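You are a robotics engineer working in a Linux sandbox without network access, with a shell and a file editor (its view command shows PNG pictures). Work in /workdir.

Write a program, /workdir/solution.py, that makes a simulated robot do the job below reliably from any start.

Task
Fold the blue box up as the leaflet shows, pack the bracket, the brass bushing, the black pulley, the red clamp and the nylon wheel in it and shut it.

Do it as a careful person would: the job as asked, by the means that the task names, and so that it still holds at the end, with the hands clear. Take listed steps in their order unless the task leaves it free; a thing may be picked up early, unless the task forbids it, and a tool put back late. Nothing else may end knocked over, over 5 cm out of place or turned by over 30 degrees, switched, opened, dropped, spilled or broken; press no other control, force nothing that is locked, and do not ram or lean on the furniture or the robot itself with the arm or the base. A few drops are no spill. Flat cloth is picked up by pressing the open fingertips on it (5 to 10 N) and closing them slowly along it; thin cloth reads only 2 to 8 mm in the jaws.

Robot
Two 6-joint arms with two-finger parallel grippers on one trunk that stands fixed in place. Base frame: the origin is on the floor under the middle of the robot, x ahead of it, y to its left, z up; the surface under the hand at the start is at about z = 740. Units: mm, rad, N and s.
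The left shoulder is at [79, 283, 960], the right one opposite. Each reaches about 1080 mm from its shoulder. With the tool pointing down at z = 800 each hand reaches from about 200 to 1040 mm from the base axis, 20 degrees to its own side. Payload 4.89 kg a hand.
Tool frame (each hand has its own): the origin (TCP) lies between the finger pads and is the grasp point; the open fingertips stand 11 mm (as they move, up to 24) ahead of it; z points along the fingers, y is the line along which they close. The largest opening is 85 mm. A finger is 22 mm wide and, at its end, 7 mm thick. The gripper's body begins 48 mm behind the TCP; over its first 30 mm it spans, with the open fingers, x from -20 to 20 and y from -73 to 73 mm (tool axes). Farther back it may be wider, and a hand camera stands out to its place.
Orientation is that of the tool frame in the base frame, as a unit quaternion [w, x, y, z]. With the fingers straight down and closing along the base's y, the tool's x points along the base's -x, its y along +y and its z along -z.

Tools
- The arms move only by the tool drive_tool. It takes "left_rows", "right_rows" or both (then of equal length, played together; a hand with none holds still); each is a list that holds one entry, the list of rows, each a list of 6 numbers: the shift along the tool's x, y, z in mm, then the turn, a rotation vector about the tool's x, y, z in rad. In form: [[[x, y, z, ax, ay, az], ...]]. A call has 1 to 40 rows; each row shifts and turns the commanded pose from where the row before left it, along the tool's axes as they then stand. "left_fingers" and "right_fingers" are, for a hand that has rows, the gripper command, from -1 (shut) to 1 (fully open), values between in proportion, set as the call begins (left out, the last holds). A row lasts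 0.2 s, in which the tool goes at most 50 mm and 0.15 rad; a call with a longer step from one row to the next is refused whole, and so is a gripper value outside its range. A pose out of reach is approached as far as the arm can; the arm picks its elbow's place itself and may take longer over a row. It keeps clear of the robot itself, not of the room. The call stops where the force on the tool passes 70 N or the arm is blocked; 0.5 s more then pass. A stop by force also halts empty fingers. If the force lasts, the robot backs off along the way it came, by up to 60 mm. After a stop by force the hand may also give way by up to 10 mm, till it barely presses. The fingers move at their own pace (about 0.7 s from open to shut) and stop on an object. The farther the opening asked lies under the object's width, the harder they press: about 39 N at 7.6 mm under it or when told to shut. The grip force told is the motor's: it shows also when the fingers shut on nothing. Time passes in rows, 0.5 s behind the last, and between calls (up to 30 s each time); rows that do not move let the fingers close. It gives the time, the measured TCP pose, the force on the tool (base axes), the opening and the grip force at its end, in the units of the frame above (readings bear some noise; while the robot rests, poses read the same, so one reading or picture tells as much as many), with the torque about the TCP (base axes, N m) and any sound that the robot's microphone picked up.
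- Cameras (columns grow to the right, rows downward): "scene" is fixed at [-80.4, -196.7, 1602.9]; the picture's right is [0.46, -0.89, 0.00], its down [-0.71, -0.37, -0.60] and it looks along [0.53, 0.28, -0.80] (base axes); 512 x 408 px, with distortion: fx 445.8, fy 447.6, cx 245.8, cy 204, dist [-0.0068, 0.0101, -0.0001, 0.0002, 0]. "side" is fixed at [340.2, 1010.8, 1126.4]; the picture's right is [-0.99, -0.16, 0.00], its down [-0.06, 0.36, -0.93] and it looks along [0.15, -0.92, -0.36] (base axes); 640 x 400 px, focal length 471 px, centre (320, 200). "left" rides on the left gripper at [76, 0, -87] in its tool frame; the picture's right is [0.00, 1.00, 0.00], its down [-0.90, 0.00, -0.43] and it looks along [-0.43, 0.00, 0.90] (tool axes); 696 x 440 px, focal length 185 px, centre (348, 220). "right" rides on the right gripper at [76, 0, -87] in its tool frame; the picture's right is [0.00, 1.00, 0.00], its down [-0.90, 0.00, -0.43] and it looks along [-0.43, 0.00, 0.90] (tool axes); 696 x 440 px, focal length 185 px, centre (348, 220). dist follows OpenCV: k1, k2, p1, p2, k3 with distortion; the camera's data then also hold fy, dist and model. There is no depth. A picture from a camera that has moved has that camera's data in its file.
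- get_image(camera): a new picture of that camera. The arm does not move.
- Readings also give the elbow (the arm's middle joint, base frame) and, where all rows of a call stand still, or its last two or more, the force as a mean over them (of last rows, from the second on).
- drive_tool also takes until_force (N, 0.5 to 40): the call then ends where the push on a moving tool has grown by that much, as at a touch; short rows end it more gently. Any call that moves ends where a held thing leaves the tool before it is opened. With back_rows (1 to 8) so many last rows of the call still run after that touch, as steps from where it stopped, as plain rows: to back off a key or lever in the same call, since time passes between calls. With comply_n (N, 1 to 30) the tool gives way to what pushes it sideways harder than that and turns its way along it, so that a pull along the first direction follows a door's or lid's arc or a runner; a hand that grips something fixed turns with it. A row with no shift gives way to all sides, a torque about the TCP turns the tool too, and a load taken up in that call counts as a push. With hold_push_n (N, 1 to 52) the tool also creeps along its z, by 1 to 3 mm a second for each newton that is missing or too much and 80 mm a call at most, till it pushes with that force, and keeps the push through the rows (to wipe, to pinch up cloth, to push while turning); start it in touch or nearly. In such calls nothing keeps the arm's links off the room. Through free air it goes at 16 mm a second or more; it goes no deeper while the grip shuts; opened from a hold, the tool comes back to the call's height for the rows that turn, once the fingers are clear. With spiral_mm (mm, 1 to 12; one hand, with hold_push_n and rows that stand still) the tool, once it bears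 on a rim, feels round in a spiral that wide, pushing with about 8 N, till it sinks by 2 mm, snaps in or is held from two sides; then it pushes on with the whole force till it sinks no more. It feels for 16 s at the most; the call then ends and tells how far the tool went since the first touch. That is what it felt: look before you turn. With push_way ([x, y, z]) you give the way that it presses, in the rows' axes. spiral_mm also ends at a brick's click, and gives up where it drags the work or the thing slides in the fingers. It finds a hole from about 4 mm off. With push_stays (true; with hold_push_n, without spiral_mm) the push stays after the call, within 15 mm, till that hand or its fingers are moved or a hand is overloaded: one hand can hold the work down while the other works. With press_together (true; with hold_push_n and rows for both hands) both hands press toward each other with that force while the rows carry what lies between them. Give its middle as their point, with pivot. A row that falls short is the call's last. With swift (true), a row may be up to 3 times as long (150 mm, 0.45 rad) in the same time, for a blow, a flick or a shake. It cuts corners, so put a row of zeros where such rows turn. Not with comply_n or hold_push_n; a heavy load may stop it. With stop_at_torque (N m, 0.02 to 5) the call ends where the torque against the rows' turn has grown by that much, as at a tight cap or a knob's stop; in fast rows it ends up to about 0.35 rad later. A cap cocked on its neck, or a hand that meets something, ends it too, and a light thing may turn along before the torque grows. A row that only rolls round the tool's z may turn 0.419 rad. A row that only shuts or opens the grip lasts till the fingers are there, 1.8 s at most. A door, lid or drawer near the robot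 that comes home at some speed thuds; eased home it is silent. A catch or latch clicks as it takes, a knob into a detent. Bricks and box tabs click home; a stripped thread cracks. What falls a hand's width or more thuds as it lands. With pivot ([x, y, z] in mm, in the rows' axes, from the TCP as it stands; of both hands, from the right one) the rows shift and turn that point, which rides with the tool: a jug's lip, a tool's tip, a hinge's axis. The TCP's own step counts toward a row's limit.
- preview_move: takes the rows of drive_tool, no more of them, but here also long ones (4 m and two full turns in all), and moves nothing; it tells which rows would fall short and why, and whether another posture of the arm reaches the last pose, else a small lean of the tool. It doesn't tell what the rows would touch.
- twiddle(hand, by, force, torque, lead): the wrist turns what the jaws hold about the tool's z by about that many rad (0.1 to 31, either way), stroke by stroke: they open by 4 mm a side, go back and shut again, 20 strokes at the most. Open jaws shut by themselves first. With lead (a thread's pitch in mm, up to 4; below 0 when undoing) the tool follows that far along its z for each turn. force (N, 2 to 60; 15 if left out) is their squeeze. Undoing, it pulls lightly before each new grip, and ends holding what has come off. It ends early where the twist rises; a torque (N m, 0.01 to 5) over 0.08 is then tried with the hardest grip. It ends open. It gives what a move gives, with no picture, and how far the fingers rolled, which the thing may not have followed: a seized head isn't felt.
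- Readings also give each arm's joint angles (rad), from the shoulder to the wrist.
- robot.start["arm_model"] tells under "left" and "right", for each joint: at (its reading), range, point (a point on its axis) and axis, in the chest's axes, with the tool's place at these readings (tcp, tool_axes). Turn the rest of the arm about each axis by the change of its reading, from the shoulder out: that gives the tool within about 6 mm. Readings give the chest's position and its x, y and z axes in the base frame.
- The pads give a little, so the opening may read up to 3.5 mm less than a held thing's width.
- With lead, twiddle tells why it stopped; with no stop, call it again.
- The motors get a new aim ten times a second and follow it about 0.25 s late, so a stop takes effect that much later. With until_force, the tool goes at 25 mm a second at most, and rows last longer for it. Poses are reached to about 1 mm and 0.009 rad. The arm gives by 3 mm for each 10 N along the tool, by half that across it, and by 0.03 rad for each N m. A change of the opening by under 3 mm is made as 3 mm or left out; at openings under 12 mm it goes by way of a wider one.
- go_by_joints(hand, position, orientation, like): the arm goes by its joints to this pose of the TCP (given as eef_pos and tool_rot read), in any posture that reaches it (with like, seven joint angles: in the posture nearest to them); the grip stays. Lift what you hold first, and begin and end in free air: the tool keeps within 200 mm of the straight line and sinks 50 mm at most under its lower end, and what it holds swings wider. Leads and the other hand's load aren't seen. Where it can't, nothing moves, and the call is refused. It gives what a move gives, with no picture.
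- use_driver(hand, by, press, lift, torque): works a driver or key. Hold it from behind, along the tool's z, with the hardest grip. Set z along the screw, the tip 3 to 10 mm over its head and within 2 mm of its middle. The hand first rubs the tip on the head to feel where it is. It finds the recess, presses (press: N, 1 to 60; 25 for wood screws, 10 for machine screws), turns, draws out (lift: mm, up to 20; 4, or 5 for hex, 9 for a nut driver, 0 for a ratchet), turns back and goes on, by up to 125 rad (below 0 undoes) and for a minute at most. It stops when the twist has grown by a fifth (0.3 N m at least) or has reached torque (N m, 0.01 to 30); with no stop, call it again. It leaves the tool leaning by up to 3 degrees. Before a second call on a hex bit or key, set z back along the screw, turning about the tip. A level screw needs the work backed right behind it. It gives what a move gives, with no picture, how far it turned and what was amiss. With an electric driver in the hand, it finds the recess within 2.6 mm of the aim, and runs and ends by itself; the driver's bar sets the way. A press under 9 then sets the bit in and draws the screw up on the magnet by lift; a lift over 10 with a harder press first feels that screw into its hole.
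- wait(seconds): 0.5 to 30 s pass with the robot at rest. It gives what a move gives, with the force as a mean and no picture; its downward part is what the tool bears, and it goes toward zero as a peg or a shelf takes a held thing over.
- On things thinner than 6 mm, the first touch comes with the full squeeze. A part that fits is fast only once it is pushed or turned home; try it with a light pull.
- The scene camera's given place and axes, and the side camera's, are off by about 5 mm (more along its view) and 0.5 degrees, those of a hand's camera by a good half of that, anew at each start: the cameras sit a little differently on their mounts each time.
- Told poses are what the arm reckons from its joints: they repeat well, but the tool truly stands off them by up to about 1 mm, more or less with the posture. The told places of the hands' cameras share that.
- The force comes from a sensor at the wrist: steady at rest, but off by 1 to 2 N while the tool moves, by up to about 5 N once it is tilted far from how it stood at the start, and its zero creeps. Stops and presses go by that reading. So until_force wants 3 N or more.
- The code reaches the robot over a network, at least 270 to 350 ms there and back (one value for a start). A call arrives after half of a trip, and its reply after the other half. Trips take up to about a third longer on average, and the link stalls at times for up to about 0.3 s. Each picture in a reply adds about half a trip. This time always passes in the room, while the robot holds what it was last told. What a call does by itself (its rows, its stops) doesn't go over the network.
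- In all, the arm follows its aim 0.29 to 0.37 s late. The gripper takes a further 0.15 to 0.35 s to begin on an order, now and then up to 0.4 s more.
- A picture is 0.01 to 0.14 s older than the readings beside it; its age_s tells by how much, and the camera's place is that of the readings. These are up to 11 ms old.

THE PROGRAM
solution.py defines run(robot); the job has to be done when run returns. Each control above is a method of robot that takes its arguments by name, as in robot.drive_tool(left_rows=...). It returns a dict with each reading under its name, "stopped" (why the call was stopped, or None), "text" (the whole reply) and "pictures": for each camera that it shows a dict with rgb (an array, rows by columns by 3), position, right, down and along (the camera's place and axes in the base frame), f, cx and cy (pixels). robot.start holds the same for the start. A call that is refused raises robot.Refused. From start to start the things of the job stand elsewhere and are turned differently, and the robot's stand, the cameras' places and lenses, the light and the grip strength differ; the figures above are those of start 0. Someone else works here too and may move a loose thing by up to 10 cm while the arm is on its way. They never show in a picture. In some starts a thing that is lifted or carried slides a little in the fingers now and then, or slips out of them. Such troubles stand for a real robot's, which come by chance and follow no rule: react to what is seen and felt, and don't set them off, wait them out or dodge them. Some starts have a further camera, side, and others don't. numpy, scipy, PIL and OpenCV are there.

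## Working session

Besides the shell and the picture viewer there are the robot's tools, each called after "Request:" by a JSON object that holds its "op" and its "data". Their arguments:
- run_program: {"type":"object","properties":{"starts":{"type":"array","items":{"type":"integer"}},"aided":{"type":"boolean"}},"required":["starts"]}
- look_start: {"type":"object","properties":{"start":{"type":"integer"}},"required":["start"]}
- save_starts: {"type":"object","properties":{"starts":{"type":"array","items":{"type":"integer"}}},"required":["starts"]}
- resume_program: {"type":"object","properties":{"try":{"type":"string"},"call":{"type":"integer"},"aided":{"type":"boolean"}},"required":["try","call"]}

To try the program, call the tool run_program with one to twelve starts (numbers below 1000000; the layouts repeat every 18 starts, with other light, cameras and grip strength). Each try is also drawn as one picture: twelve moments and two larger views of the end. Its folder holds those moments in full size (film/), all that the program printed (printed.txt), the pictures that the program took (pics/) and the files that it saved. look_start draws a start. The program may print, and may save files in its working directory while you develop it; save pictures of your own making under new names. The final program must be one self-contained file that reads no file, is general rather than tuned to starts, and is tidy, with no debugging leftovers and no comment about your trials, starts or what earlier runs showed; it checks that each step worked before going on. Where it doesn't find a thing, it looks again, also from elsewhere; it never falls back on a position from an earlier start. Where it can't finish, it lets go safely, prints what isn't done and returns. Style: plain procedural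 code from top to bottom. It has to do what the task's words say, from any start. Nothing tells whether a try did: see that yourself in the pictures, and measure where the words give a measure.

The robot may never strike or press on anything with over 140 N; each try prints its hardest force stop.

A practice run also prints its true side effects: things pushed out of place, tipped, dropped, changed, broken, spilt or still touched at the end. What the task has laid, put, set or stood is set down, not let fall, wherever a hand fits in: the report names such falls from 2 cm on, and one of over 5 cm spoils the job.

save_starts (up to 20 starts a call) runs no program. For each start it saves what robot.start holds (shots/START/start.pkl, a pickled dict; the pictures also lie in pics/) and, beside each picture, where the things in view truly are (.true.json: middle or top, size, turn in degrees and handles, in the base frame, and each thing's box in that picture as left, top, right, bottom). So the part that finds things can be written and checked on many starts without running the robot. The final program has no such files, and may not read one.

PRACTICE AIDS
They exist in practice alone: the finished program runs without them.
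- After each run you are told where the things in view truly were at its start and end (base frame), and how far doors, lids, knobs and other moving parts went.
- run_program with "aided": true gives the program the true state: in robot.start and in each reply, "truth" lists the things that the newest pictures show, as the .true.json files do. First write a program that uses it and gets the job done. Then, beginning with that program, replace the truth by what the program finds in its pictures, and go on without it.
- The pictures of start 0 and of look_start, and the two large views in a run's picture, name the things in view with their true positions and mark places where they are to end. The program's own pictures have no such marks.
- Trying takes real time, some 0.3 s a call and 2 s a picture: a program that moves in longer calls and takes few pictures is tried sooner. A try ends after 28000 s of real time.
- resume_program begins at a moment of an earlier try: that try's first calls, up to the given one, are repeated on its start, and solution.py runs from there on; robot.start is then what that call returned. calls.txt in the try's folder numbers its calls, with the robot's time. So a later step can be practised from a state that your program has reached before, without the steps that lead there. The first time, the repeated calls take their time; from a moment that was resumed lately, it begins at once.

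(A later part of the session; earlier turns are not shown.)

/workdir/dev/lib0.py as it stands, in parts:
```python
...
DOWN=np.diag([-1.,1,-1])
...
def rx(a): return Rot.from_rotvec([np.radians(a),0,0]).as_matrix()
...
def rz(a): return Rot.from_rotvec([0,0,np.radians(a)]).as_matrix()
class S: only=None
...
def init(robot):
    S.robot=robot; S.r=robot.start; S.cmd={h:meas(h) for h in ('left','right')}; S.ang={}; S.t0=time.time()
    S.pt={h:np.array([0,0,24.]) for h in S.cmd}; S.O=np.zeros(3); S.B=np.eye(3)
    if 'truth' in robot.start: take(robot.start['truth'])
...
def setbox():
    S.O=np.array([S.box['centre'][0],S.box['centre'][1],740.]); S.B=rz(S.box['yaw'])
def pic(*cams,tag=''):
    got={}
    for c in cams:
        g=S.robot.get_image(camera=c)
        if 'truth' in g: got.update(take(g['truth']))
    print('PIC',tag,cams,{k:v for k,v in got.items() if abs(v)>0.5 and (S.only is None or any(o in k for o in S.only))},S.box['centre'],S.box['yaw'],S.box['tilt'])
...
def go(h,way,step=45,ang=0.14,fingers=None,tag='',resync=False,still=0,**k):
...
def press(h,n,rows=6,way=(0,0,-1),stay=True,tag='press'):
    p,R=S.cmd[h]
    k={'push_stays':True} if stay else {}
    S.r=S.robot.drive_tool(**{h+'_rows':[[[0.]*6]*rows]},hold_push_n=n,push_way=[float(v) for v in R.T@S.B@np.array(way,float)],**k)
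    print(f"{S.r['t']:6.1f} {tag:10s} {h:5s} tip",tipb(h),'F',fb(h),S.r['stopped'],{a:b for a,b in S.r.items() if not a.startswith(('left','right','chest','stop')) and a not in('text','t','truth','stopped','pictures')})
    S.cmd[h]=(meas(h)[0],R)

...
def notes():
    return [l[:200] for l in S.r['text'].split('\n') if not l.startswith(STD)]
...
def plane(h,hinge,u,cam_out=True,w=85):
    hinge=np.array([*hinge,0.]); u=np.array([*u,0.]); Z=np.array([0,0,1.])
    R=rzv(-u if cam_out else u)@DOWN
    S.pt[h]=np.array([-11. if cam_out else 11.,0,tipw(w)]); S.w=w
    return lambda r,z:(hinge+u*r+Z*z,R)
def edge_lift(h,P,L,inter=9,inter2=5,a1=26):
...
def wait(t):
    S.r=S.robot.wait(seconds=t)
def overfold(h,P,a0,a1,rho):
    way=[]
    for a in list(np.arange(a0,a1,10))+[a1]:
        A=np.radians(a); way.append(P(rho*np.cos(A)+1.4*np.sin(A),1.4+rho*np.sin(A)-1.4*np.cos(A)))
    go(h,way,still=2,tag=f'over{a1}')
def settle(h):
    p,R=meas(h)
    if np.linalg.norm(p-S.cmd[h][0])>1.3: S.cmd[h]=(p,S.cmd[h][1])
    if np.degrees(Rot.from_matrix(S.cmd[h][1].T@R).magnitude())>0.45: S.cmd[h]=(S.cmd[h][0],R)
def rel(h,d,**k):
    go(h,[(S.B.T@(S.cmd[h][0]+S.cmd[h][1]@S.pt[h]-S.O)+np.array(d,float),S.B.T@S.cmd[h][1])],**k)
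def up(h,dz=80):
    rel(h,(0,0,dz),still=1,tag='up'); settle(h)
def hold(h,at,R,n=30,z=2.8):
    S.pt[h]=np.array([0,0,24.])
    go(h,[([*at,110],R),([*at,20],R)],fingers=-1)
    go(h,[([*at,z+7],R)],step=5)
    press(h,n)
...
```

```bash
cd /workdir && cat $(ls -d runs/* | tail -1)/printed.txt | cut -c1-220 | head -40
```

```text
PIC  ('right',) {'inner wall': 47.0, 'wall top': 96.3, 'front wall': 89.0, 'left side': 89.9, 'right back ear': -6.3, 'right side': 90.1, 'left back ear': -18.2} [439.0, 173.0, 741.0] 1.0 0
{'name': 'blue box', 'centre': [439.0, 173.0, 741.0], 'size': [183.0, 173.0, 3.0], 'yaw': 1.0, 'tilt': 0, 'foot_top_z': [740.0, 743.0]}
 160.0 press      left  tip [ 0.3 54.5  7.2] F [-0.8 -1.2 49.3] None {}
 163.3 low        right tip [  0.1 -57.6   8.8] err [ 0.1  0.4 -0.2] rot [ 0.  -0.2  0. ] F [1.2 4.  1.3] w 85.2  
PIC  ('right',) {'inner wall': 56.0, 'front wall': 88.6, 'wall top': 97.0, 'right side': 90.0, 'left side': 90.0} [439.0, 173.0, 741.0] 1.0 0
 166.4 press      right tip [ -0.2 -63.6   8.6] F [-0.3 13.1 -0.9] None {}
[]
PIC  ('right',) {'inner wall': 63.1, 'front wall': 88.7, 'wall top': 96.2, 'left side': 90.0, 'right side': 90.0} [439.0, 173.0, 741.0] 1.0 0
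 169.4 press      right tip [  0.  -69.3  10. ] F [ 0.9 16.9  1.8] None {}
[]
PIC  ('right',) {'inner wall': 82.5, 'front wall': 88.6, 'wall top': 83.1, 'left side': 89.9, 'right side': 89.9} [439.0, 172.0, 741.0] 1.0 0
 172.7 press      right tip [  0.2 -81.5  10.5] F [ 0.5 24.   0. ] None {}
[]
PIC  ('right',) {'inner wall': 107.5, 'front wall': 89.9, 'wall top': 72.7, 'left side': 89.9, 'right side': 89.8} [440.0, 171.0, 741.0] 1.0 0
 174.7            right tip [ -0.  -68.2  12.1] err [-0.3 -8.6 -1.6] rot [0.2 0.1 0. ] F [ 0.7 -0.4  0.8] w 85.2  
 176.4 up         right tip [  0.7 -67.6 102.4] err [ 0.4 -8.  -1.3] rot [0.  0.1 0. ] F [ 0.9 -0.   1. ] w 85.2  
PIC  ('right',) {'wall top': 79.0, 'inner wall': 100.0, 'front wall': 89.5, 'left side': 89.9, 'right side': 88.9} [440.0, 171.0, 741.0] 1.0 0
 178.7 up         left  tip [ -1.2  53.2 101.7] err [ -1.3  -1.5 -15.4] rot [ 0.4  0.2 -0.4] F [ 2.2 -0.4 -1.2] w 0.0  
 180.5            left  tip [  0.1 199.4 149.9] err [ 0.1 -0.6 -0.1] rot [ 0.  -0.1  0.3] F [ 0.5 -0.   0.1] w 0.0  
 183.0            right tip [ 0.2 -9.2 18.7] err [ 0.3  0.9 -1.3] rot [-0.2  0.2 -0. ] F [-0.8 -1.2 -0.5] w 0.0  
 184.6            right tip [ 0.3 -9.1  9.2] err [ 0.3  1.  -0.6] rot [-0.1  0.2  0. ] F [-1.3 -1.  -0.7] w 0.0  
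 186.7 press      right tip [ 0.4 -9.   7.7] F [-7.  -4.4 28.8] None {}
PIC  ('left',) {'left side': 89.9, 'right side': 88.8, 'right back ear': -6.2, 'left back ear': -18.2} [440.0, 171.0, 741.0] 1.0 0
 189.2            left  tip [122.6 104.7  80.2] err [-0.2 -0.8  0.2] rot [0.2 0.  0.1] F [-0.1  0.6 -0.2] w 0.0  
 193.0 ear        left  tip [65.2 55.1 15.1] err [-0.2 -0.8  0.1] rot [0.2 0.  0.1] F [-0.3  0.6  0.3] w 0.0  
 198.0 ear back   left  tip [ 59.5 105.7  79.7] err [-0.7 -0.4 -0.3] rot [0.2 0.  0. ] F [ 0.3  0.5 -0.6] w 0.0  
PIC  ('left',) {'right back ear': 91.5, 'left side': 89.8, 'right side': 88.7} [440.0, 172.0, 741.0] 1.0 0
 201.3            left  tip [-126.4   98.7   79.8] err [ 0.4 -0.5 -0.2] rot [0.2 0.  0. ] F [ 0.1  0.2 -0.5] w 0.0  
 205.9 ear        left  tip [-64.8  55.3  14.4] err [ 0.7 -0.6 -0.6] rot [0.2 0.  0. ] F [1.3 1.  0.2] w 0.0  
 210.7 ear back   left  tip [-60.4 105.2  79.3] err [-0.1 -0.8 -0.7] rot [ 0.  -0.2  0. ] F [ 0.1  0.7 -0.2] w 0.0  
PIC  ('left',) {'left back ear': 93.9, 'left side': 90.3, 'right side': 88.7, 'right back ear': 91.5} [440.0, 172.0, 741.0] 1.0 0
 213.1            left  tip [-149.8  278.7  119. ] err [ 0.1 -1.2 -1. ] rot [-0.1 -0.2  0. ] F [ 0.   0.1 -0.2] w 0.0  
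 214.9 up         right tip [ -0.4  -7.4 124.2] err [  0.2  -0.3 -13.4] rot [-0.1 -0.1  0. ] F [-0.9 -1.5 -1.8] w 0.0  
 217.4            right tip [ 19.1 230.4  19.9] err [-0.8  0.4 -0.1] rot [-0.2 -0.1 -0.1] F [-1.3 -0.7 -1. ] w 0.0  
 219.9            right tip [ 19.  229.6  10.2] err [-0.9 -0.4  0.4] rot [-0.1 -0.1  0. ] F [-1.5 -1.3 -1.1] w 0.0  
 222.1 press      right tip [ 18.9 229.6   7.7] F [ -9.3 -10.1  38.8] None {}
 225.5            left  tip [-134.4  231.5   89.7] err [-0.4 -1.6 -0.3] rot [-0.3  0.1  0.1] F [ 0.3  0.8 -0.1] w 60.4  
 226.7            left  tip [-133.9  231.7   84.9] err [ 0.1 -1.3 82.9] rot [-0.3 -0.   0.2] F [0.7 0.2 0. ] w 60.4  ["left hand out of reach, approached as far as the arm can: row 1 (row 1: the arm would meet the robot'
Traceback (most recent call last):
```

```bash
cd /workdir && grep -n "213.1\|214.9" runs/022_start1/calls.txt; cat > dev/e17.py <<'E'
def run(robot):
    init(robot); pic('left'); setbox(); print(S.box)
    S.only=('front','top','inner')
    h='right'
    R=rz(90)@DOWN
    go(h,[([0,-83,100],R),([0,-83,60],R)]); settle(h)
    for n in (8,16,28):
        press(h,n,rows=6,stay=False); print(S.r['text'][-300:] if n==28 else notes())
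        pic(h)
    up(h,40)
    R=DOWN
    go(h,[([0,-83,100],R)],fingers=-0.2); pic(h); setbox()
    go(h,[([0,-83,22],R)])
    go(h,[([0,-83,22],R)],fingers=-1,still=3)
    pic(h)
    go(h,[([0,-83,24],R),([35,-83-120,24],R),([35,-83-120,22],R)],step=20,still=1)
    rel(h,(0,0,0),fingers=-0.2,still=3)
    rel(h,(0,0,100))
    pic(h); setbox()
    S.only=('back','lid','side')
    RH=rx(30)@rz(90)@DOWN
    hold('right',(20,230),RH,40)
    for sx,nm in((-1,'left lid wing'),(1,'right lid wing')):
        if sx>0:
            up('right',30); hold('right',(-35,230),RH,40)
        P=plane('left',(sx*87.5,233),(sx,0),cam_out=sx<0,w=60)
        edge_lift('left',P,41.5)
        pic('left'); setbox()
        overfold('left',P,80,150,31); pic('left')
        go('left',[P(-10,30),P(20,30),P(20,120)],step=20); pic('left')
    P=plane('left',(0,299),(0,1))
    edge_lift('left',P,44)
    pic('left'); setbox()
    overfold('left',P,80,165,33); pic('left'); wait(5)
    go('left',[P(-10,32),P(20,32),P(20,120)],step=20); pic('left')
E
cat dev/lib0.py dev/e17.py > solution.py
```

```text
98:98 213.1 s drive_tool
99:99 214.9 s drive_tool
```

```bash
cd /workdir && ls && ls runs && cat dev/lib0.py && cat dev/e17.py
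```

```text
dev
pics
runs
shots
solution.py
start0
tmp
002_start0
003_start1
004_start1
005_start1
006_start1
007_start1
008_start1
009_start1
010_start7
011_start7
012_start1
013_start1
014_start1
015_start1
016_start1
017_start1
018_start1
019_start1
020_start1
021_start1
022_start1
import numpy as np, json, time
from scipy.spatial.transform import Rotation as Rot
np.set_printoptions(precision=1, suppress=True, linewidth=200)
DOWN=np.diag([-1.,1,-1])
TIP=24.0
def rx(a): return Rot.from_rotvec([np.radians(a),0,0]).as_matrix()
def ry(a): return Rot.from_rotvec([0,np.radians(a),0]).as_matrix()
def rz(a): return Rot.from_rotvec([0,0,np.radians(a)]).as_matrix()
class S: only=None
def meas(h):
    q=S.r[h+'_tool_rot']
    return np.array(S.r[h+'_eef_pos'],float), Rot.from_quat([q[1],q[2],q[3],q[0]]).as_matrix()
def init(robot):
    S.robot=robot; S.r=robot.start; S.cmd={h:meas(h) for h in ('left','right')}; S.ang={}; S.t0=time.time()
    S.pt={h:np.array([0,0,24.]) for h in S.cmd}; S.O=np.zeros(3); S.B=np.eye(3)
    if 'truth' in robot.start: take(robot.start['truth'])
def take(tr):
    if isinstance(tr,dict): tr=tr['things']
    got={}
    for x in tr:
        if x['name']=='blue box': S.box=x
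        if 'now' in x and x['name'].startswith('blue box'): got[x['name'][9:]]=x['now']
    S.ang.update(got); S.truth=tr
    return got
def setbox():
    S.O=np.array([S.box['centre'][0],S.box['centre'][1],740.]); S.B=rz(S.box['yaw'])
def pic(*cams,tag=''):
    got={}
    for c in cams:
        g=S.robot.get_image(camera=c)
        if 'truth' in g: got.update(take(g['truth']))
    print('PIC',tag,cams,{k:v for k,v in got.items() if abs(v)>0.5 and (S.only is None or any(o in k for o in S.only))},S.box['centre'],S.box['yaw'],S.box['tilt'])
BASE={'left':np.array([60.,420]),'right':np.array([60.,-420])}
def split(h,p,R):
    ax=np.cross([0,0,-1.],R[:,2]); n=np.linalg.norm(ax)
    lean=ax/n*np.arctan2(n,-R[2,2]) if n>1e-9 else np.zeros(3)
    Y=Rot.from_rotvec(-lean).as_matrix()@R@DOWN
    d=(p-242*R[:,2])[:2]-BASE[h]
    az=np.arctan2(d[1],d[0])+(1 if h=='left' else -1)*np.arcsin(min(1,134/np.linalg.norm(d)))
    return lean,az+(np.arctan2(Y[1,0],Y[0,0])-az+np.pi)%(2*np.pi)-np.pi
def seg(h,p0,R0,p1,R1,step,ang):
    l0,y0=split(h,p0,R0); l1,y1=split(h,p1,R1)
    n=max(1,int(np.ceil(max(np.linalg.norm(p1-p0)/step,np.hypot(np.linalg.norm(l1-l0),y1-y0)*1.0/ang))))
    while True:
        out=[(p0+(p1-p0)*k/n, Rot.from_rotvec(l0+(l1-l0)*k/n).as_matrix()@rz(np.degrees(y0+(y1-y0)*k/n))@DOWN) for k in range(1,n+1)]
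        if max(np.linalg.norm(r[3:]) for r in torows(p0,R0,out))<0.149: return out
        n+=1
def torows(p,R,poses):
    rows=[]
    for p1,R1 in poses:
        rows.append([float(v) for v in (*(R.T@(p1-p)),*Rot.from_matrix(R.T@R1).as_rotvec())]); p,R=p1,R1
    return rows
def W(h,t,R):
    Rw=S.B@R
    return S.O+S.B@np.array(t,float)-Rw@S.pt[h], Rw
def tipb(h):
    p,R=meas(h); return S.B.T@(p+R@S.pt[h]-S.O)
def fb(h): return S.B.T@np.array(S.r[h+'_wrist_force'])
def go(h,way,step=45,ang=0.14,fingers=None,tag='',resync=False,still=0,**k):
    if resync: S.cmd[h]=meas(h)
    p,R=S.cmd[h]; poses=[]
    for t,Rb in way:
        p1,R1=W(h,t,Rb); poses+=seg(h,p,R,p1,R1,step,ang); p,R=p1,R1
    poses+=[poses[-1]]*still
    if fingers is not None: k[h+'_fingers']=fingers
    for i in range(0,len(poses),40):
        rows=torows(*S.cmd[h],poses[i:i+40])
        S.r=S.robot.drive_tool(**{h+'_rows':[rows]},**k)
        S.cmd[h]=poses[i:i+40][-1]
        if S.r['stopped']: break
    mp,mR=meas(h)
    extra=notes()
    print(f"{S.r['t']:6.1f} {tag:10s} {h:5s} tip",tipb(h),'err',S.B.T@(mp-S.cmd[h][0]),'rot',np.degrees(Rot.from_matrix(S.cmd[h][1].T@mR).as_rotvec()),'F',fb(h),'w',S.r[h+'_grip_width'],(S.r['stopped'] or '')[:90],extra or '')
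    if S.r['stopped']: S.cmd[h]=(mp,S.cmd[h][1])
    if 'out of reach' in S.r['text']: raise RuntimeError('reach')

def press(h,n,rows=6,way=(0,0,-1),stay=True,tag='press'):
    p,R=S.cmd[h]
    k={'push_stays':True} if stay else {}
    S.r=S.robot.drive_tool(**{h+'_rows':[[[0.]*6]*rows]},hold_push_n=n,push_way=[float(v) for v in R.T@S.B@np.array(way,float)],**k)
    print(f"{S.r['t']:6.1f} {tag:10s} {h:5s} tip",tipb(h),'F',fb(h),S.r['stopped'],{a:b for a,b in S.r.items() if not a.startswith(('left','right','chest','stop')) and a not in('text','t','truth','stopped','pictures')})
    S.cmd[h]=(meas(h)[0],R)

STD=('t:','chest','stops so far','stopped in row')+tuple(h+x for h in('left','right') for x in('_eef','_tool','_wrist','_mean','_moment','_grip','_joint','_elbow',' joints allow','_still'))
def notes():
    return [l[:200] for l in S.r['text'].split('\n') if not l.startswith(STD)]
def rzv(v): return rz(np.degrees(np.arctan2(v[1],v[0])))

def touch(h,n=4,rows=7):
    p,R=S.cmd[h]
    S.r=S.robot.drive_tool(**{h+'_rows':[[[0.]*6]*rows]},hold_push_n=n,push_way=[float(v) for v in R.T@np.array([0,0,-1.])])
    t=tipb(h); print(f"{S.r['t']:6.1f} touch      {h:5s} tip",t,'F',fb(h),S.r['stopped'],notes())
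    mp=meas(h)[0]; S.cmd[h]=(np.array([p[0],p[1],mp[2]-fb(h)[2]*0.3]),R)
    return t[2]
def tipw(w): return 24-53.8*(0.996-np.cos(np.arcsin(w/114.3-0.087)))
def plane(h,hinge,u,cam_out=True,w=85):
    hinge=np.array([*hinge,0.]); u=np.array([*u,0.]); Z=np.array([0,0,1.])
    R=rzv(-u if cam_out else u)@DOWN
    S.pt[h]=np.array([-11. if cam_out else 11.,0,tipw(w)]); S.w=w
    return lambda r,z:(hinge+u*r+Z*z,R)
def edge_lift(h,P,L,inter=9,inter2=5,a1=26):
    go(h,[P(L+5,90)],fingers=2*S.w/85-1)
    go(h,[P(L+5,2)])
    z0=touch(h)-0.1
    way=[P(L+1,z0),P(L-inter/2,z0),P(L-inter,z0),P(L-inter,z0)]
    for a in np.linspace(0,a1,5)[1:]:
        A=np.radians(a); way.append(P(L*np.cos(A)-inter,z0+L*np.sin(A)))
    go(h,way,tag='lift1')
    a0=7
    way=[P(L+3,z0+L*np.sin(A)),P(L+3,z0+4),P(L+2,z0+1),P(L+2,z0+1),P(L-inter2/2,z0+1),P(L-inter2-1,z0+1)]
    for a in np.arange(a0+8,66,8):
        A=np.radians(a); way.append(P((L-inter2-1)*np.cos(A),min(z0+1+L*(np.sin(A)-np.sin(np.radians(a0))),L-12)))
    go(h,way,tag='lift2')
def wait(t):
    S.r=S.robot.wait(seconds=t)
def overfold(h,P,a0,a1,rho):
    way=[]
    for a in list(np.arange(a0,a1,10))+[a1]:
        A=np.radians(a); way.append(P(rho*np.cos(A)+1.4*np.sin(A),1.4+rho*np.sin(A)-1.4*np.cos(A)))
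    go(h,way,still=2,tag=f'over{a1}')
def settle(h):
    p,R=meas(h)
    if np.linalg.norm(p-S.cmd[h][0])>1.3: S.cmd[h]=(p,S.cmd[h][1])
    if np.degrees(Rot.from_matrix(S.cmd[h][1].T@R).magnitude())>0.45: S.cmd[h]=(S.cmd[h][0],R)
def rel(h,d,**k):
    go(h,[(S.B.T@(S.cmd[h][0]+S.cmd[h][1]@S.pt[h]-S.O)+np.array(d,float),S.B.T@S.cmd[h][1])],**k)
def up(h,dz=80):
    rel(h,(0,0,dz),still=1,tag='up'); settle(h)
def hold(h,at,R,n=30,z=2.8):
    S.pt[h]=np.array([0,0,24.])
    go(h,[([*at,110],R),([*at,20],R)],fingers=-1)
    go(h,[([*at,z+7],R)],step=5)
    press(h,n)
def ear(h,sx,sy,R,a0=-35,a1=155,side=87,z=15,rho=36,t=0):
    S.pt[h]=np.array([0,0,24.])
    def P(a,z=z):
        A=np.radians(a); e=np.array([-sx*np.sin(A),sy*np.cos(A),0]); n=np.array([-sx*np.cos(A),-sy*np.sin(A),0])
        sup=11*abs(n@R[:,0])+6.5*abs(n@R[:,1])
        H=np.array([sx*(91.5+15/np.tan(np.radians(side))),sy*83.5,z])
        return (H+rho*e-n*(1.4+sup),R)
    go(h,[P(a0,80)],fingers=-1)
    go(h,[P(a0)]+[P(a) for a in np.linspace(a0,a1,12)[1:]],still=1,tag='ear')
    if t: wait(t)
    go(h,[P(a1-35),P(a1-70),P(a1-80),P(a1-80,80)],tag='ear back')
    pic(h)

def repush(h,sx,R,y=-40):
    S.pt[h]=np.array([0,0,24.])
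    sup=11*abs(R[0,0])+6.5*abs(R[0,1])
    P=lambda d,z:([sx*(92.9+sup+d),y,z],R)
    go(h,[P(22,80),P(22,30),P(6,30),P(-1.5,30),P(-1.5,30),P(8,30),P(10,80)],tag='repush')
def run(robot):
    init(robot); pic('left'); setbox(); print(S.box)
    S.only=('front','top','inner')
    h='right'
    R=rz(90)@DOWN
    go(h,[([0,-83,100],R),([0,-83,60],R)]); settle(h)
    for n in (8,16,28):
        press(h,n,rows=6,stay=False); print(S.r['text'][-300:] if n==28 else notes())
        pic(h)
    up(h,40)
    R=DOWN
    go(h,[([0,-83,100],R)],fingers=-0.2); pic(h); setbox()
    go(h,[([0,-83,22],R)])
    go(h,[([0,-83,22],R)],fingers=-1,still=3)
    pic(h)
    go(h,[([0,-83,24],R),([35,-83-120,24],R),([35,-83-120,22],R)],step=20,still=1)
    rel(h,(0,0,0),fingers=-0.2,still=3)
    rel(h,(0,0,100))
    pic(h); setbox()
    S.only=('back','lid','side')
    RH=rx(30)@rz(90)@DOWN
    hold('right',(20,230),RH,40)
    for sx,nm in((-1,'left lid wing'),(1,'right lid wing')):
        if sx>0:
            up('right',30); hold('right',(-35,230),RH,40)
        P=plane('left',(sx*87.5,233),(sx,0),cam_out=sx<0,w=60)
        edge_lift('left',P,41.5)
        pic('left'); setbox()
        overfold('left',P,80,150,31); pic('left')
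        go('left',[P(-10,30),P(20,30),P(20,120)],step=20); pic('left')
    P=plane('left',(0,299),(0,1))
    edge_lift('left',P,44)
    pic('left'); setbox()
    overfold('left',P,80,165,33); pic('left'); wait(5)
    go('left',[P(-10,32),P(20,32),P(20,120)],step=20); pic('left')
```

```bash
cd /workdir && cat dev/e14.py dev/e15.py dev/e16.py; cat tmp/vis.py; cat tmp/sheet.py
```

```text
def run(robot):
    init(robot); setbox(); print(S.box)
    RH=rx(30)@rz(90)@DOWN
    go('left',[([-150,100,200],DOWN)])
    hold('right',(40,0),RH,40)
    P=plane('left',(-91.5,0),(-1,0))
    edge_lift('left',P,49)
    pic('left'); setbox()
    overfold('left',P,80,153,38); pic('right'); wait(12)
    go('left',[P(-10,36),P(20,36),P(20,120)],step=20); pic('right')
    up('right',100)
    go('right',[([100,-100,150],RH)])
    hold('left',(-30,0),rx(-30)@rz(-90)@DOWN,40)
    P=plane('right',(91.5,0),(1,0),cam_out=False)
    edge_lift('right',P,49)
    pic('right'); setbox()
    overfold('right',P,80,153,38); pic('right'); wait(12)
    go('right',[P(-10,36),P(20,36),P(20,120)],step=20); pic('right')
    up('left',30)
    hold('left',(0,55),rx(-30)@rz(-90)@DOWN,40)
    R=rz(90)@DOWN
    ear('right',1,-1,R,t=3)
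    ear('right',-1,-1,R,t=3)
    S.only=('front','top','inner','side')
    h='right'
    P=plane('right',(0,-86.5),(0,-1))
    L=106.5; inter=7; l=54; r0=L-l
    go(h,[P(L+5,90)],fingers=1)
    go(h,[P(L+5,2)])
    z0=touch(h)-0.1
    way=[P(L+1,z0),P(L-inter/2,z0),P(L-inter,z0),P(L-inter,z0)]
    for a in np.linspace(0,38,6)[1:]:
        A=np.radians(a); way.append(P(r0+(l-inter)*np.cos(A),z0+l*np.sin(A)))
    go(h,way,tag='lift1')
    pic(h)
    go(h,[P(L+3,30),P(L+3,z0+4),P(L+2,z0+1)],still=1)
    pic(h)
    way=[P(L-3,z0+1),P(L-6,z0+2)]
    for a in np.linspace(0,50,9)[2:]:
        A=np.radians(a); way.append(P(98*np.cos(A),98*np.sin(A)-5))
    go(h,way,tag='lift2')
    go(h,[P(30,70),P(0,72)],step=12,still=1,tag='to90')
    pic(h)
    def B(b):
        rho=22+b/12; b=np.radians(b)
        return P(-(rho*np.sin(b)-1.4*np.cos(b)),50.4+rho*np.cos(b)+1.4*np.sin(b))
    for b in (30,60,90):
        go(h,[B(b-20),B(b-10),B(b)],still=1,tag=f'B{b}')
        pic(h)
    go(h,[P(-44,50),P(-52,45),P(-53,35)],step=5,still=1,tag='C')
    pic(h)
    go(h,[P(-51,22)],step=5,still=1,tag='C')
    pic(h)
    go(h,[P(-53,55),P(-20,90),P(40,130)],step=15,still=1,tag='off')
    pic(h)
def run(robot):
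    init(robot); pic('right'); setbox(); print(S.box)
    R=rz(90)@DOWN
    ear('right',1,-1,R,t=3); repush('right',1,R)
    ear('right',-1,-1,R,t=3); repush('right',-1,R); pic('right')
    S.only=('front','top','inner','side')
    h='right'
    P=plane('right',(0,-86.5),(0,-1))
    L=106.5; inter=7; l=54; r0=L-l
    go(h,[P(L+5,90)],fingers=1)
    go(h,[P(L+5,2)])
    z0=touch(h)-0.1
    way=[P(L+1,z0),P(L-inter/2,z0),P(L-inter,z0),P(L-inter,z0)]
    for a in np.linspace(0,38,6)[1:]:
        A=np.radians(a); way.append(P(r0+(l-inter)*np.cos(A),z0+l*np.sin(A)))
    go(h,way,tag='lift1')
    pic(h)
    go(h,[P(L+3,30),P(L+3,z0+4),P(L+2,z0+1)],still=1)
    pic(h)
    way=[P(L-3,z0+1),P(L-6,z0+2)]
    for a in np.linspace(0,50,9)[2:]:
        A=np.radians(a); way.append(P(98*np.cos(A),98*np.sin(A)-5))
    go(h,way,tag='lift2')
    go(h,[P(30,70),P(0,72)],step=12,still=1,tag='to90')
    pic(h)
    def B(b):
        rho=22+b/12; b=np.radians(b)
        return P(-(rho*np.sin(b)-1.4*np.cos(b)),50.4+rho*np.cos(b)+1.4*np.sin(b))
    for b in (30,60,90):
        go(h,[B(b-20),B(b-10),B(b)],still=1,tag=f'B{b}')
        pic(h)
    go(h,[P(-44,50),P(-52,45),P(-53,35)],step=5,still=1,tag='C')
    pic(h)
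    go(h,[P(-51,22)],step=5,still=1,tag='C')
    pic(h)
    go(h,[P(-53,55),P(-20,90),P(40,130)],step=15,still=1,tag='off')
    pic(h)
def run(robot):
    init(robot); pic('right'); setbox(); print(S.box)
    S.only=('front','top','inner','side')
    h='right'
    P=plane('right',(0,-86.5),(0,-1))
    S.cmd[h]=(S.cmd[h][0]+S.B@np.array([0,-0.7,-1.5]),S.cmd[h][1])
    press('left',50,rows=3)
    S.pt[h]=np.array([11.,0,11]); R=rx(-15)@rz(90)@DOWN
    go(h,[([0,-48,14],R),([0,-58,9],R)],step=3,still=1,tag='low')
    pic(h)
    for n in (15,22,30):
        press(h,n,rows=8,way=(0,-1,0),stay=False); print(notes())
        pic(h)
    rel(h,(0,22,3),step=10); up(h,90)
    pic(h)
    if S.ang['front wall']<80: return
    S.only=('back','lid','side')
    up('left',110)
    go('left',[([0,200,150],rx(-15)@rz(-90)@DOWN)])
    RH=rx(30)@rz(90)@DOWN
    hold('right',(0,-10),RH,30)
    pic('left'); setbox()
    R=rz(-90)@DOWN
    ear('left',1,1,R,t=2,side=90); ear('left',-1,1,R,t=2,side=90,a0=-45)
    go('left',[([-150,280,120],R)])
    up('right',130)
    hold('right',(20,230),RH,40)
    for sx,nm in((-1,'left lid wing'),(1,'right lid wing')):
        if sx>0:
            up('right',30); hold('right',(-25,230),RH,40)
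        P=plane('left',(sx*87.5,233),(sx,0),cam_out=sx<0,w=60)
        edge_lift('left',P,41.5)
        pic('left'); setbox()
        overfold('left',P,80,153,31); pic('left')
        go('left',[P(-10,30),P(20,30),P(20,120)],step=20); pic('left')
    P=plane('left',(0,299),(0,1))
    edge_lift('left',P,44)
    pic('left'); setbox()
    overfold('left',P,80,165,33); pic('left'); wait(5)
    go('left',[P(-10,32),P(20,32),P(20,120)],step=20); pic('left')
import json, cv2, numpy as np
def load(path):
    c=json.load(open(path.replace('.png','.json')))
    for k in ('position','right','down','along'): c[k]=np.array(c[k],float)
    c['rgb']=cv2.imread(path)[:,:,::-1].copy()
    return c
def project(c,P):
    d=P-c['position']; z=d@c['along']; x=d@c['right']/z; y=d@c['down']/z
    if 'dist' in c:
        k1,k2,p1,p2,k3=c['dist']; r2=x*x+y*y; s=1+k1*r2+k2*r2*r2+k3*r2**3
        x,y=x*s+2*p1*x*y+p2*(r2+2*x*x), y*s+p1*(r2+2*y*y)+2*p2*x*y
    return np.stack([c['cx']+c['f']*x, c['cy']+c.get('fy',c['f'])*y],-1)
def ortho(c,O,ex,ey,xr,yr,s):
    xs=np.arange(xr[0],xr[1],1/s); ys=np.arange(yr[1],yr[0],-1/s)
    X,Y=np.meshgrid(xs,ys)
    P=O+X[...,None]*ex+Y[...,None]*ey
    uv=project(c,P).astype(np.float32)-0.5
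    return cv2.remap(c['rgb'],uv[...,0],uv[...,1],cv2.INTER_CUBIC)
import sys,glob,cv2,numpy as np
d=sys.argv[1] if sys.argv[1]!='-' else sorted(glob.glob('runs/*'))[-1]
fs=sorted(glob.glob(d+'/pics/*.png'))
a,b=(int(sys.argv[2]),int(sys.argv[3])) if len(sys.argv)>3 else (0,99)
fs=fs[a:b]; cols=int(sys.argv[4]) if len(sys.argv)>4 else 3
ims=[]
for f in fs:
    im=cv2.imread(f); im=cv2.resize(im,(560,354)); cv2.putText(im,f.split('/')[-1][:-4],(4,16),0,0.55,(0,255,255),2); ims.append(im)
while len(ims)%cols: ims.append(np.zeros_like(ims[0]))
cv2.imwrite('tmp/a.png',np.vstack([np.hstack(ims[i:i+cols]) for i in range(0,len(ims),cols)]))
```

Request:
{"op": "resume_program", "data": {"try": "022_start1", "call": 99, "aided": true}}

```text
start 1: the program ran to its end; ended at 317 s after 56 calls; force stops 6, the hardest at 105 N; side effects: parts box lid is still touched; picture: runs/023_start1/film.png
truly, at the start (base frame, mm): blue box middle [433.0, 171.0, 741.0], turned 1.0 degrees; bracket middle [318.0, -206.0, 749.0], turned 0.0 degrees; blue box inside top [433.0, 172.0, 743.0], turned 1.0 degrees; brass bushing middle [360.0, -72.0, 750.0], turned 18.0 degrees; black pulley middle [378.0, -138.0, 749.0], turned 129.0 degrees; red clamp middle [445.0, -87.0, 749.0], turned -112.0 degrees; nylon wheel middle [485.0, -194.0, 750.0], turned 177.0 degrees; box leaflet middle [723.0, 253.0, 873.0], turned -78.0 degrees; blue box right side middle [549.0, 173.0, 741.0], turned to 0.0 degrees (shut 90.0, open 0.0); blue box right front ear middle [551.0, 60.0, 741.0], turned to -0.0 degrees (shut 90.0, open 0.0); blue box front wall middle [435.0, 59.0, 741.0], turned to -0.0 degrees (shut 90.0, open 0.0); blue box right back ear middle [547.0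, 283.0, 741.0], turned to 0.0 degrees (shut 90.0, open 0.0); blue box wall top middle [435.0, 32.0, 741.0], turned to -0.0 degrees (shut 90.0, open 0.0); blue box inner wall middle [436.0, 4.0, 741.0], turned to 0.0 degrees (shut 90.0, open 0.0); green work shirt middle [535.0, -544.0, 781.0], its own corners (two of the hem, then the upper outer ends) [[399.0, -500.0, 742.0], [535.0, -526.0, 741.0], [449.0, -620.0, 743.0], [465.0, -465.0, 741.0]], the middle of its top edge [674.0, -553.0, 749.0], 13% lying open; blue box back wall middle [431.0, 282.0, 741.0], turned to -0.0 degrees (shut 90.0, open 0.0)
truly, at the end (base frame, mm): blue box middle [504.0, 43.0, 741.0], turned 1.0 degrees; bracket middle [318.0, -206.0, 749.0], turned 0.0 degrees; blue box inside top [504.0, 45.0, 743.0], turned 1.0 degrees; brass bushing middle [360.0, -72.0, 750.0], turned 18.0 degrees; black pulley middle [378.0, -138.0, 749.0], turned 129.0 degrees; red clamp middle [445.0, -87.0, 749.0], turned -112.0 degrees; nylon wheel middle [485.0, -194.0, 750.0], turned 177.0 degrees; blue box lid middle [499.0, 261.0, 741.0], turned to 0.0 degrees (shut 90.0, open 0.0); blue box left lid wing middle [408.0, 262.0, 760.0], turned to 76.7 degrees (shut 90.0, open 0.0); blue box back wall middle [502.0, 155.0, 741.0], turned to -0.0 degrees (shut 90.0, open 0.0); blue box right lid wing middle [605.0, 266.0, 742.0], turned to 0.4 degrees (shut 90.0, open 0.0); blue box lid flap middle [497.0, 362.0, 741.0], turned to 0.0 degrees (shut 90.0, open 0.0); blue box right back ear middle [567.0, 127.0, 766.0], turned to 91.4 degrees (shut 90.0, open 0.0); blue box left back ear middle [439.0, 123.0, 766.0], turned to 93.6 degrees (shut 90.0, open 0.0); box leaflet middle [733.0, 252.0, 873.0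], turned -80.0 degrees; blue box right side middle [596.0, 46.0, 766.0], turned to 89.4 degrees (shut 90.0, open 0.0)
truly, parts that move: blue box right side turns from 90 (shut) to 0 (open) degrees: 0 at the start, 0 to 90.2 on the way, 89.4 at the end; blue box right front ear turns from 90 (shut) to 0 (open) degrees: -0 at the start, -0 to -0 on the way, -0 at the end; blue box front wall turns from 90 (shut) to 0 (open) degrees: -0 at the start, -0 to 90.5 on the way, 89.4 at the end; blue box right back ear turns from 90 (shut) to 0 (open) degrees: 0 at the start, -6.3 to 162.1 on the way, 91.4 at the end; blue box wall top turns from 90 (shut) to 0 (open) degrees: -0 at the start, -0 to 97 on the way, 88.8 at the end; blue box inner wall turns from 90 (shut) to 0 (open) degrees: 0 at the start, 0 to 107.7 on the way, 90.4 at the end; blue box back wall turns from 90 (shut) to 0 (open) degrees: -0 at the start, -0.2 to 0.5 on the way, -0 at the end; blue box left side turns from 90 (shut) to 0 (open) degrees: 89.9 at the start, 89.8 to 91.2 on the way, 90.2 at the end
27.8 105.6] err [-143.3   -5.5  -17.7] rot [2.6 2.1 5.9] F [-1.1 -0.9  0.5] w 63.2 stopped in row 3 (left hand): the force on the tool passed its limit at 104 N (the reading 
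 286.3 lift2      left  tip [  4.4 223.8 105.9] err [-97.9 -10.1  75.5] rot [2.8 4.4 8.8] F [-2.  -0.1  0.6] w 66.4 stopped in row 3 (left hand): the force on the tool passed its limit at 105 N (the reading 
PIC  ('left',) {'left lid wing': 76.7, 'left back ear': 93.6, 'right back ear': 91.2, 'left side': 90.2, 'right side': 89.2} [494.0, 50.0, 742.0] 1.0 0
 288.2 over150    left  tip [  3.5 225.1  89.1] err [-56.2  -8.6  69.9] rot [3.6 5.2 9.4] F [-1.3  3.   1.6] w 66.4 stopped in row 3 (left hand): the force on the tool passed its limit at 70 N (the readings 
PIC  ('left',) {'left lid wing': 76.7, 'right back ear': 91.2, 'left back ear': 93.6, 'right side': 89.2} [497.0, 49.0, 741.0] 1.0 0
 290.3            left  tip [ 27.3 220.7  68.1] err [-79.1 -12.8 -52.7] rot [ 6.6  3.9 12.8] F [-1.7  3.4  2.6] w 84.4 stopped in row 5 (left hand): the force on the tool passed its limit at 70 N (the readings 
PIC  ('left',) {'left lid wing': 76.7, 'right back ear': 91.5, 'left back ear': 93.6, 'right side': 89.4} [506.0, 46.0, 741.0] 2.0 0
 294.1            left  tip [ 27.2 352.7  77.6] err [ 30.4   5.5 -13.8] rot [ 4.4 -6.2 12. ] F [ 0.2  0.3 -0.5] w 85.2  
 295.5            left  tip [ 24.7 344.6   0.7] err [27.5 -2.6 -2.5] rot [ 2.1 -5.8 12.1] F [ 7.9 -0.7 26. ] w 86.8  
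 296.9 touch      left  tip [ 23.5 344.8   2. ] F [0.1 0.4 2.7] stopped in row 3 (left hand): the held thing left the tool; the commanded pose is now the measured one []
 299.4 lift1      left  tip [ 21.2 329.2  24.6] err [24.1  0.4  2.2] rot [ 2.4 -5.9 12.1] F [ 0.4 -0.1 -1. ] w 85.2  
 303.0 lift2      left  tip [ 19.3 317.2  36.5] err [22.1  1.7  3.3] rot [ 2.4 -5.9 12.1] F [ 0.7  0.5 -0.6] w 85.2  
PIC  ('left',) {'left lid wing': 76.7, 'right back ear': 91.4, 'left back ear': 93.6, 'right side': 89.4} [504.0, 43.0, 741.0] 1.0 0
 306.9 over165    left  tip [  6.6 265.9  21.9] err [ 9.4 -0.8  9.4] rot [ 2.4 -5.9 12.1] F [ 0.6  0.5 -0.5] w 85.2  
PIC  ('left',) {'left lid wing': 76.7, 'right back ear': 91.4, 'left back ear': 93.6, 'right side': 89.4} [504.0, 43.0, 741.0] 1.0 0
 315.9            left  tip [ 22.3 326.9 125.1] err [25.1  8.6  3.9] rot [ 2.4 -5.7 12. ] F [ 0.8  0.1 -1. ] w 85.2  
PIC  ('left',) {'left lid wing': 76.7, 'right back ear': 91.4, 'left back ear': 93.6, 'right side': 89.4} [504.0, 43.0, 741.0] 1.0 0
```

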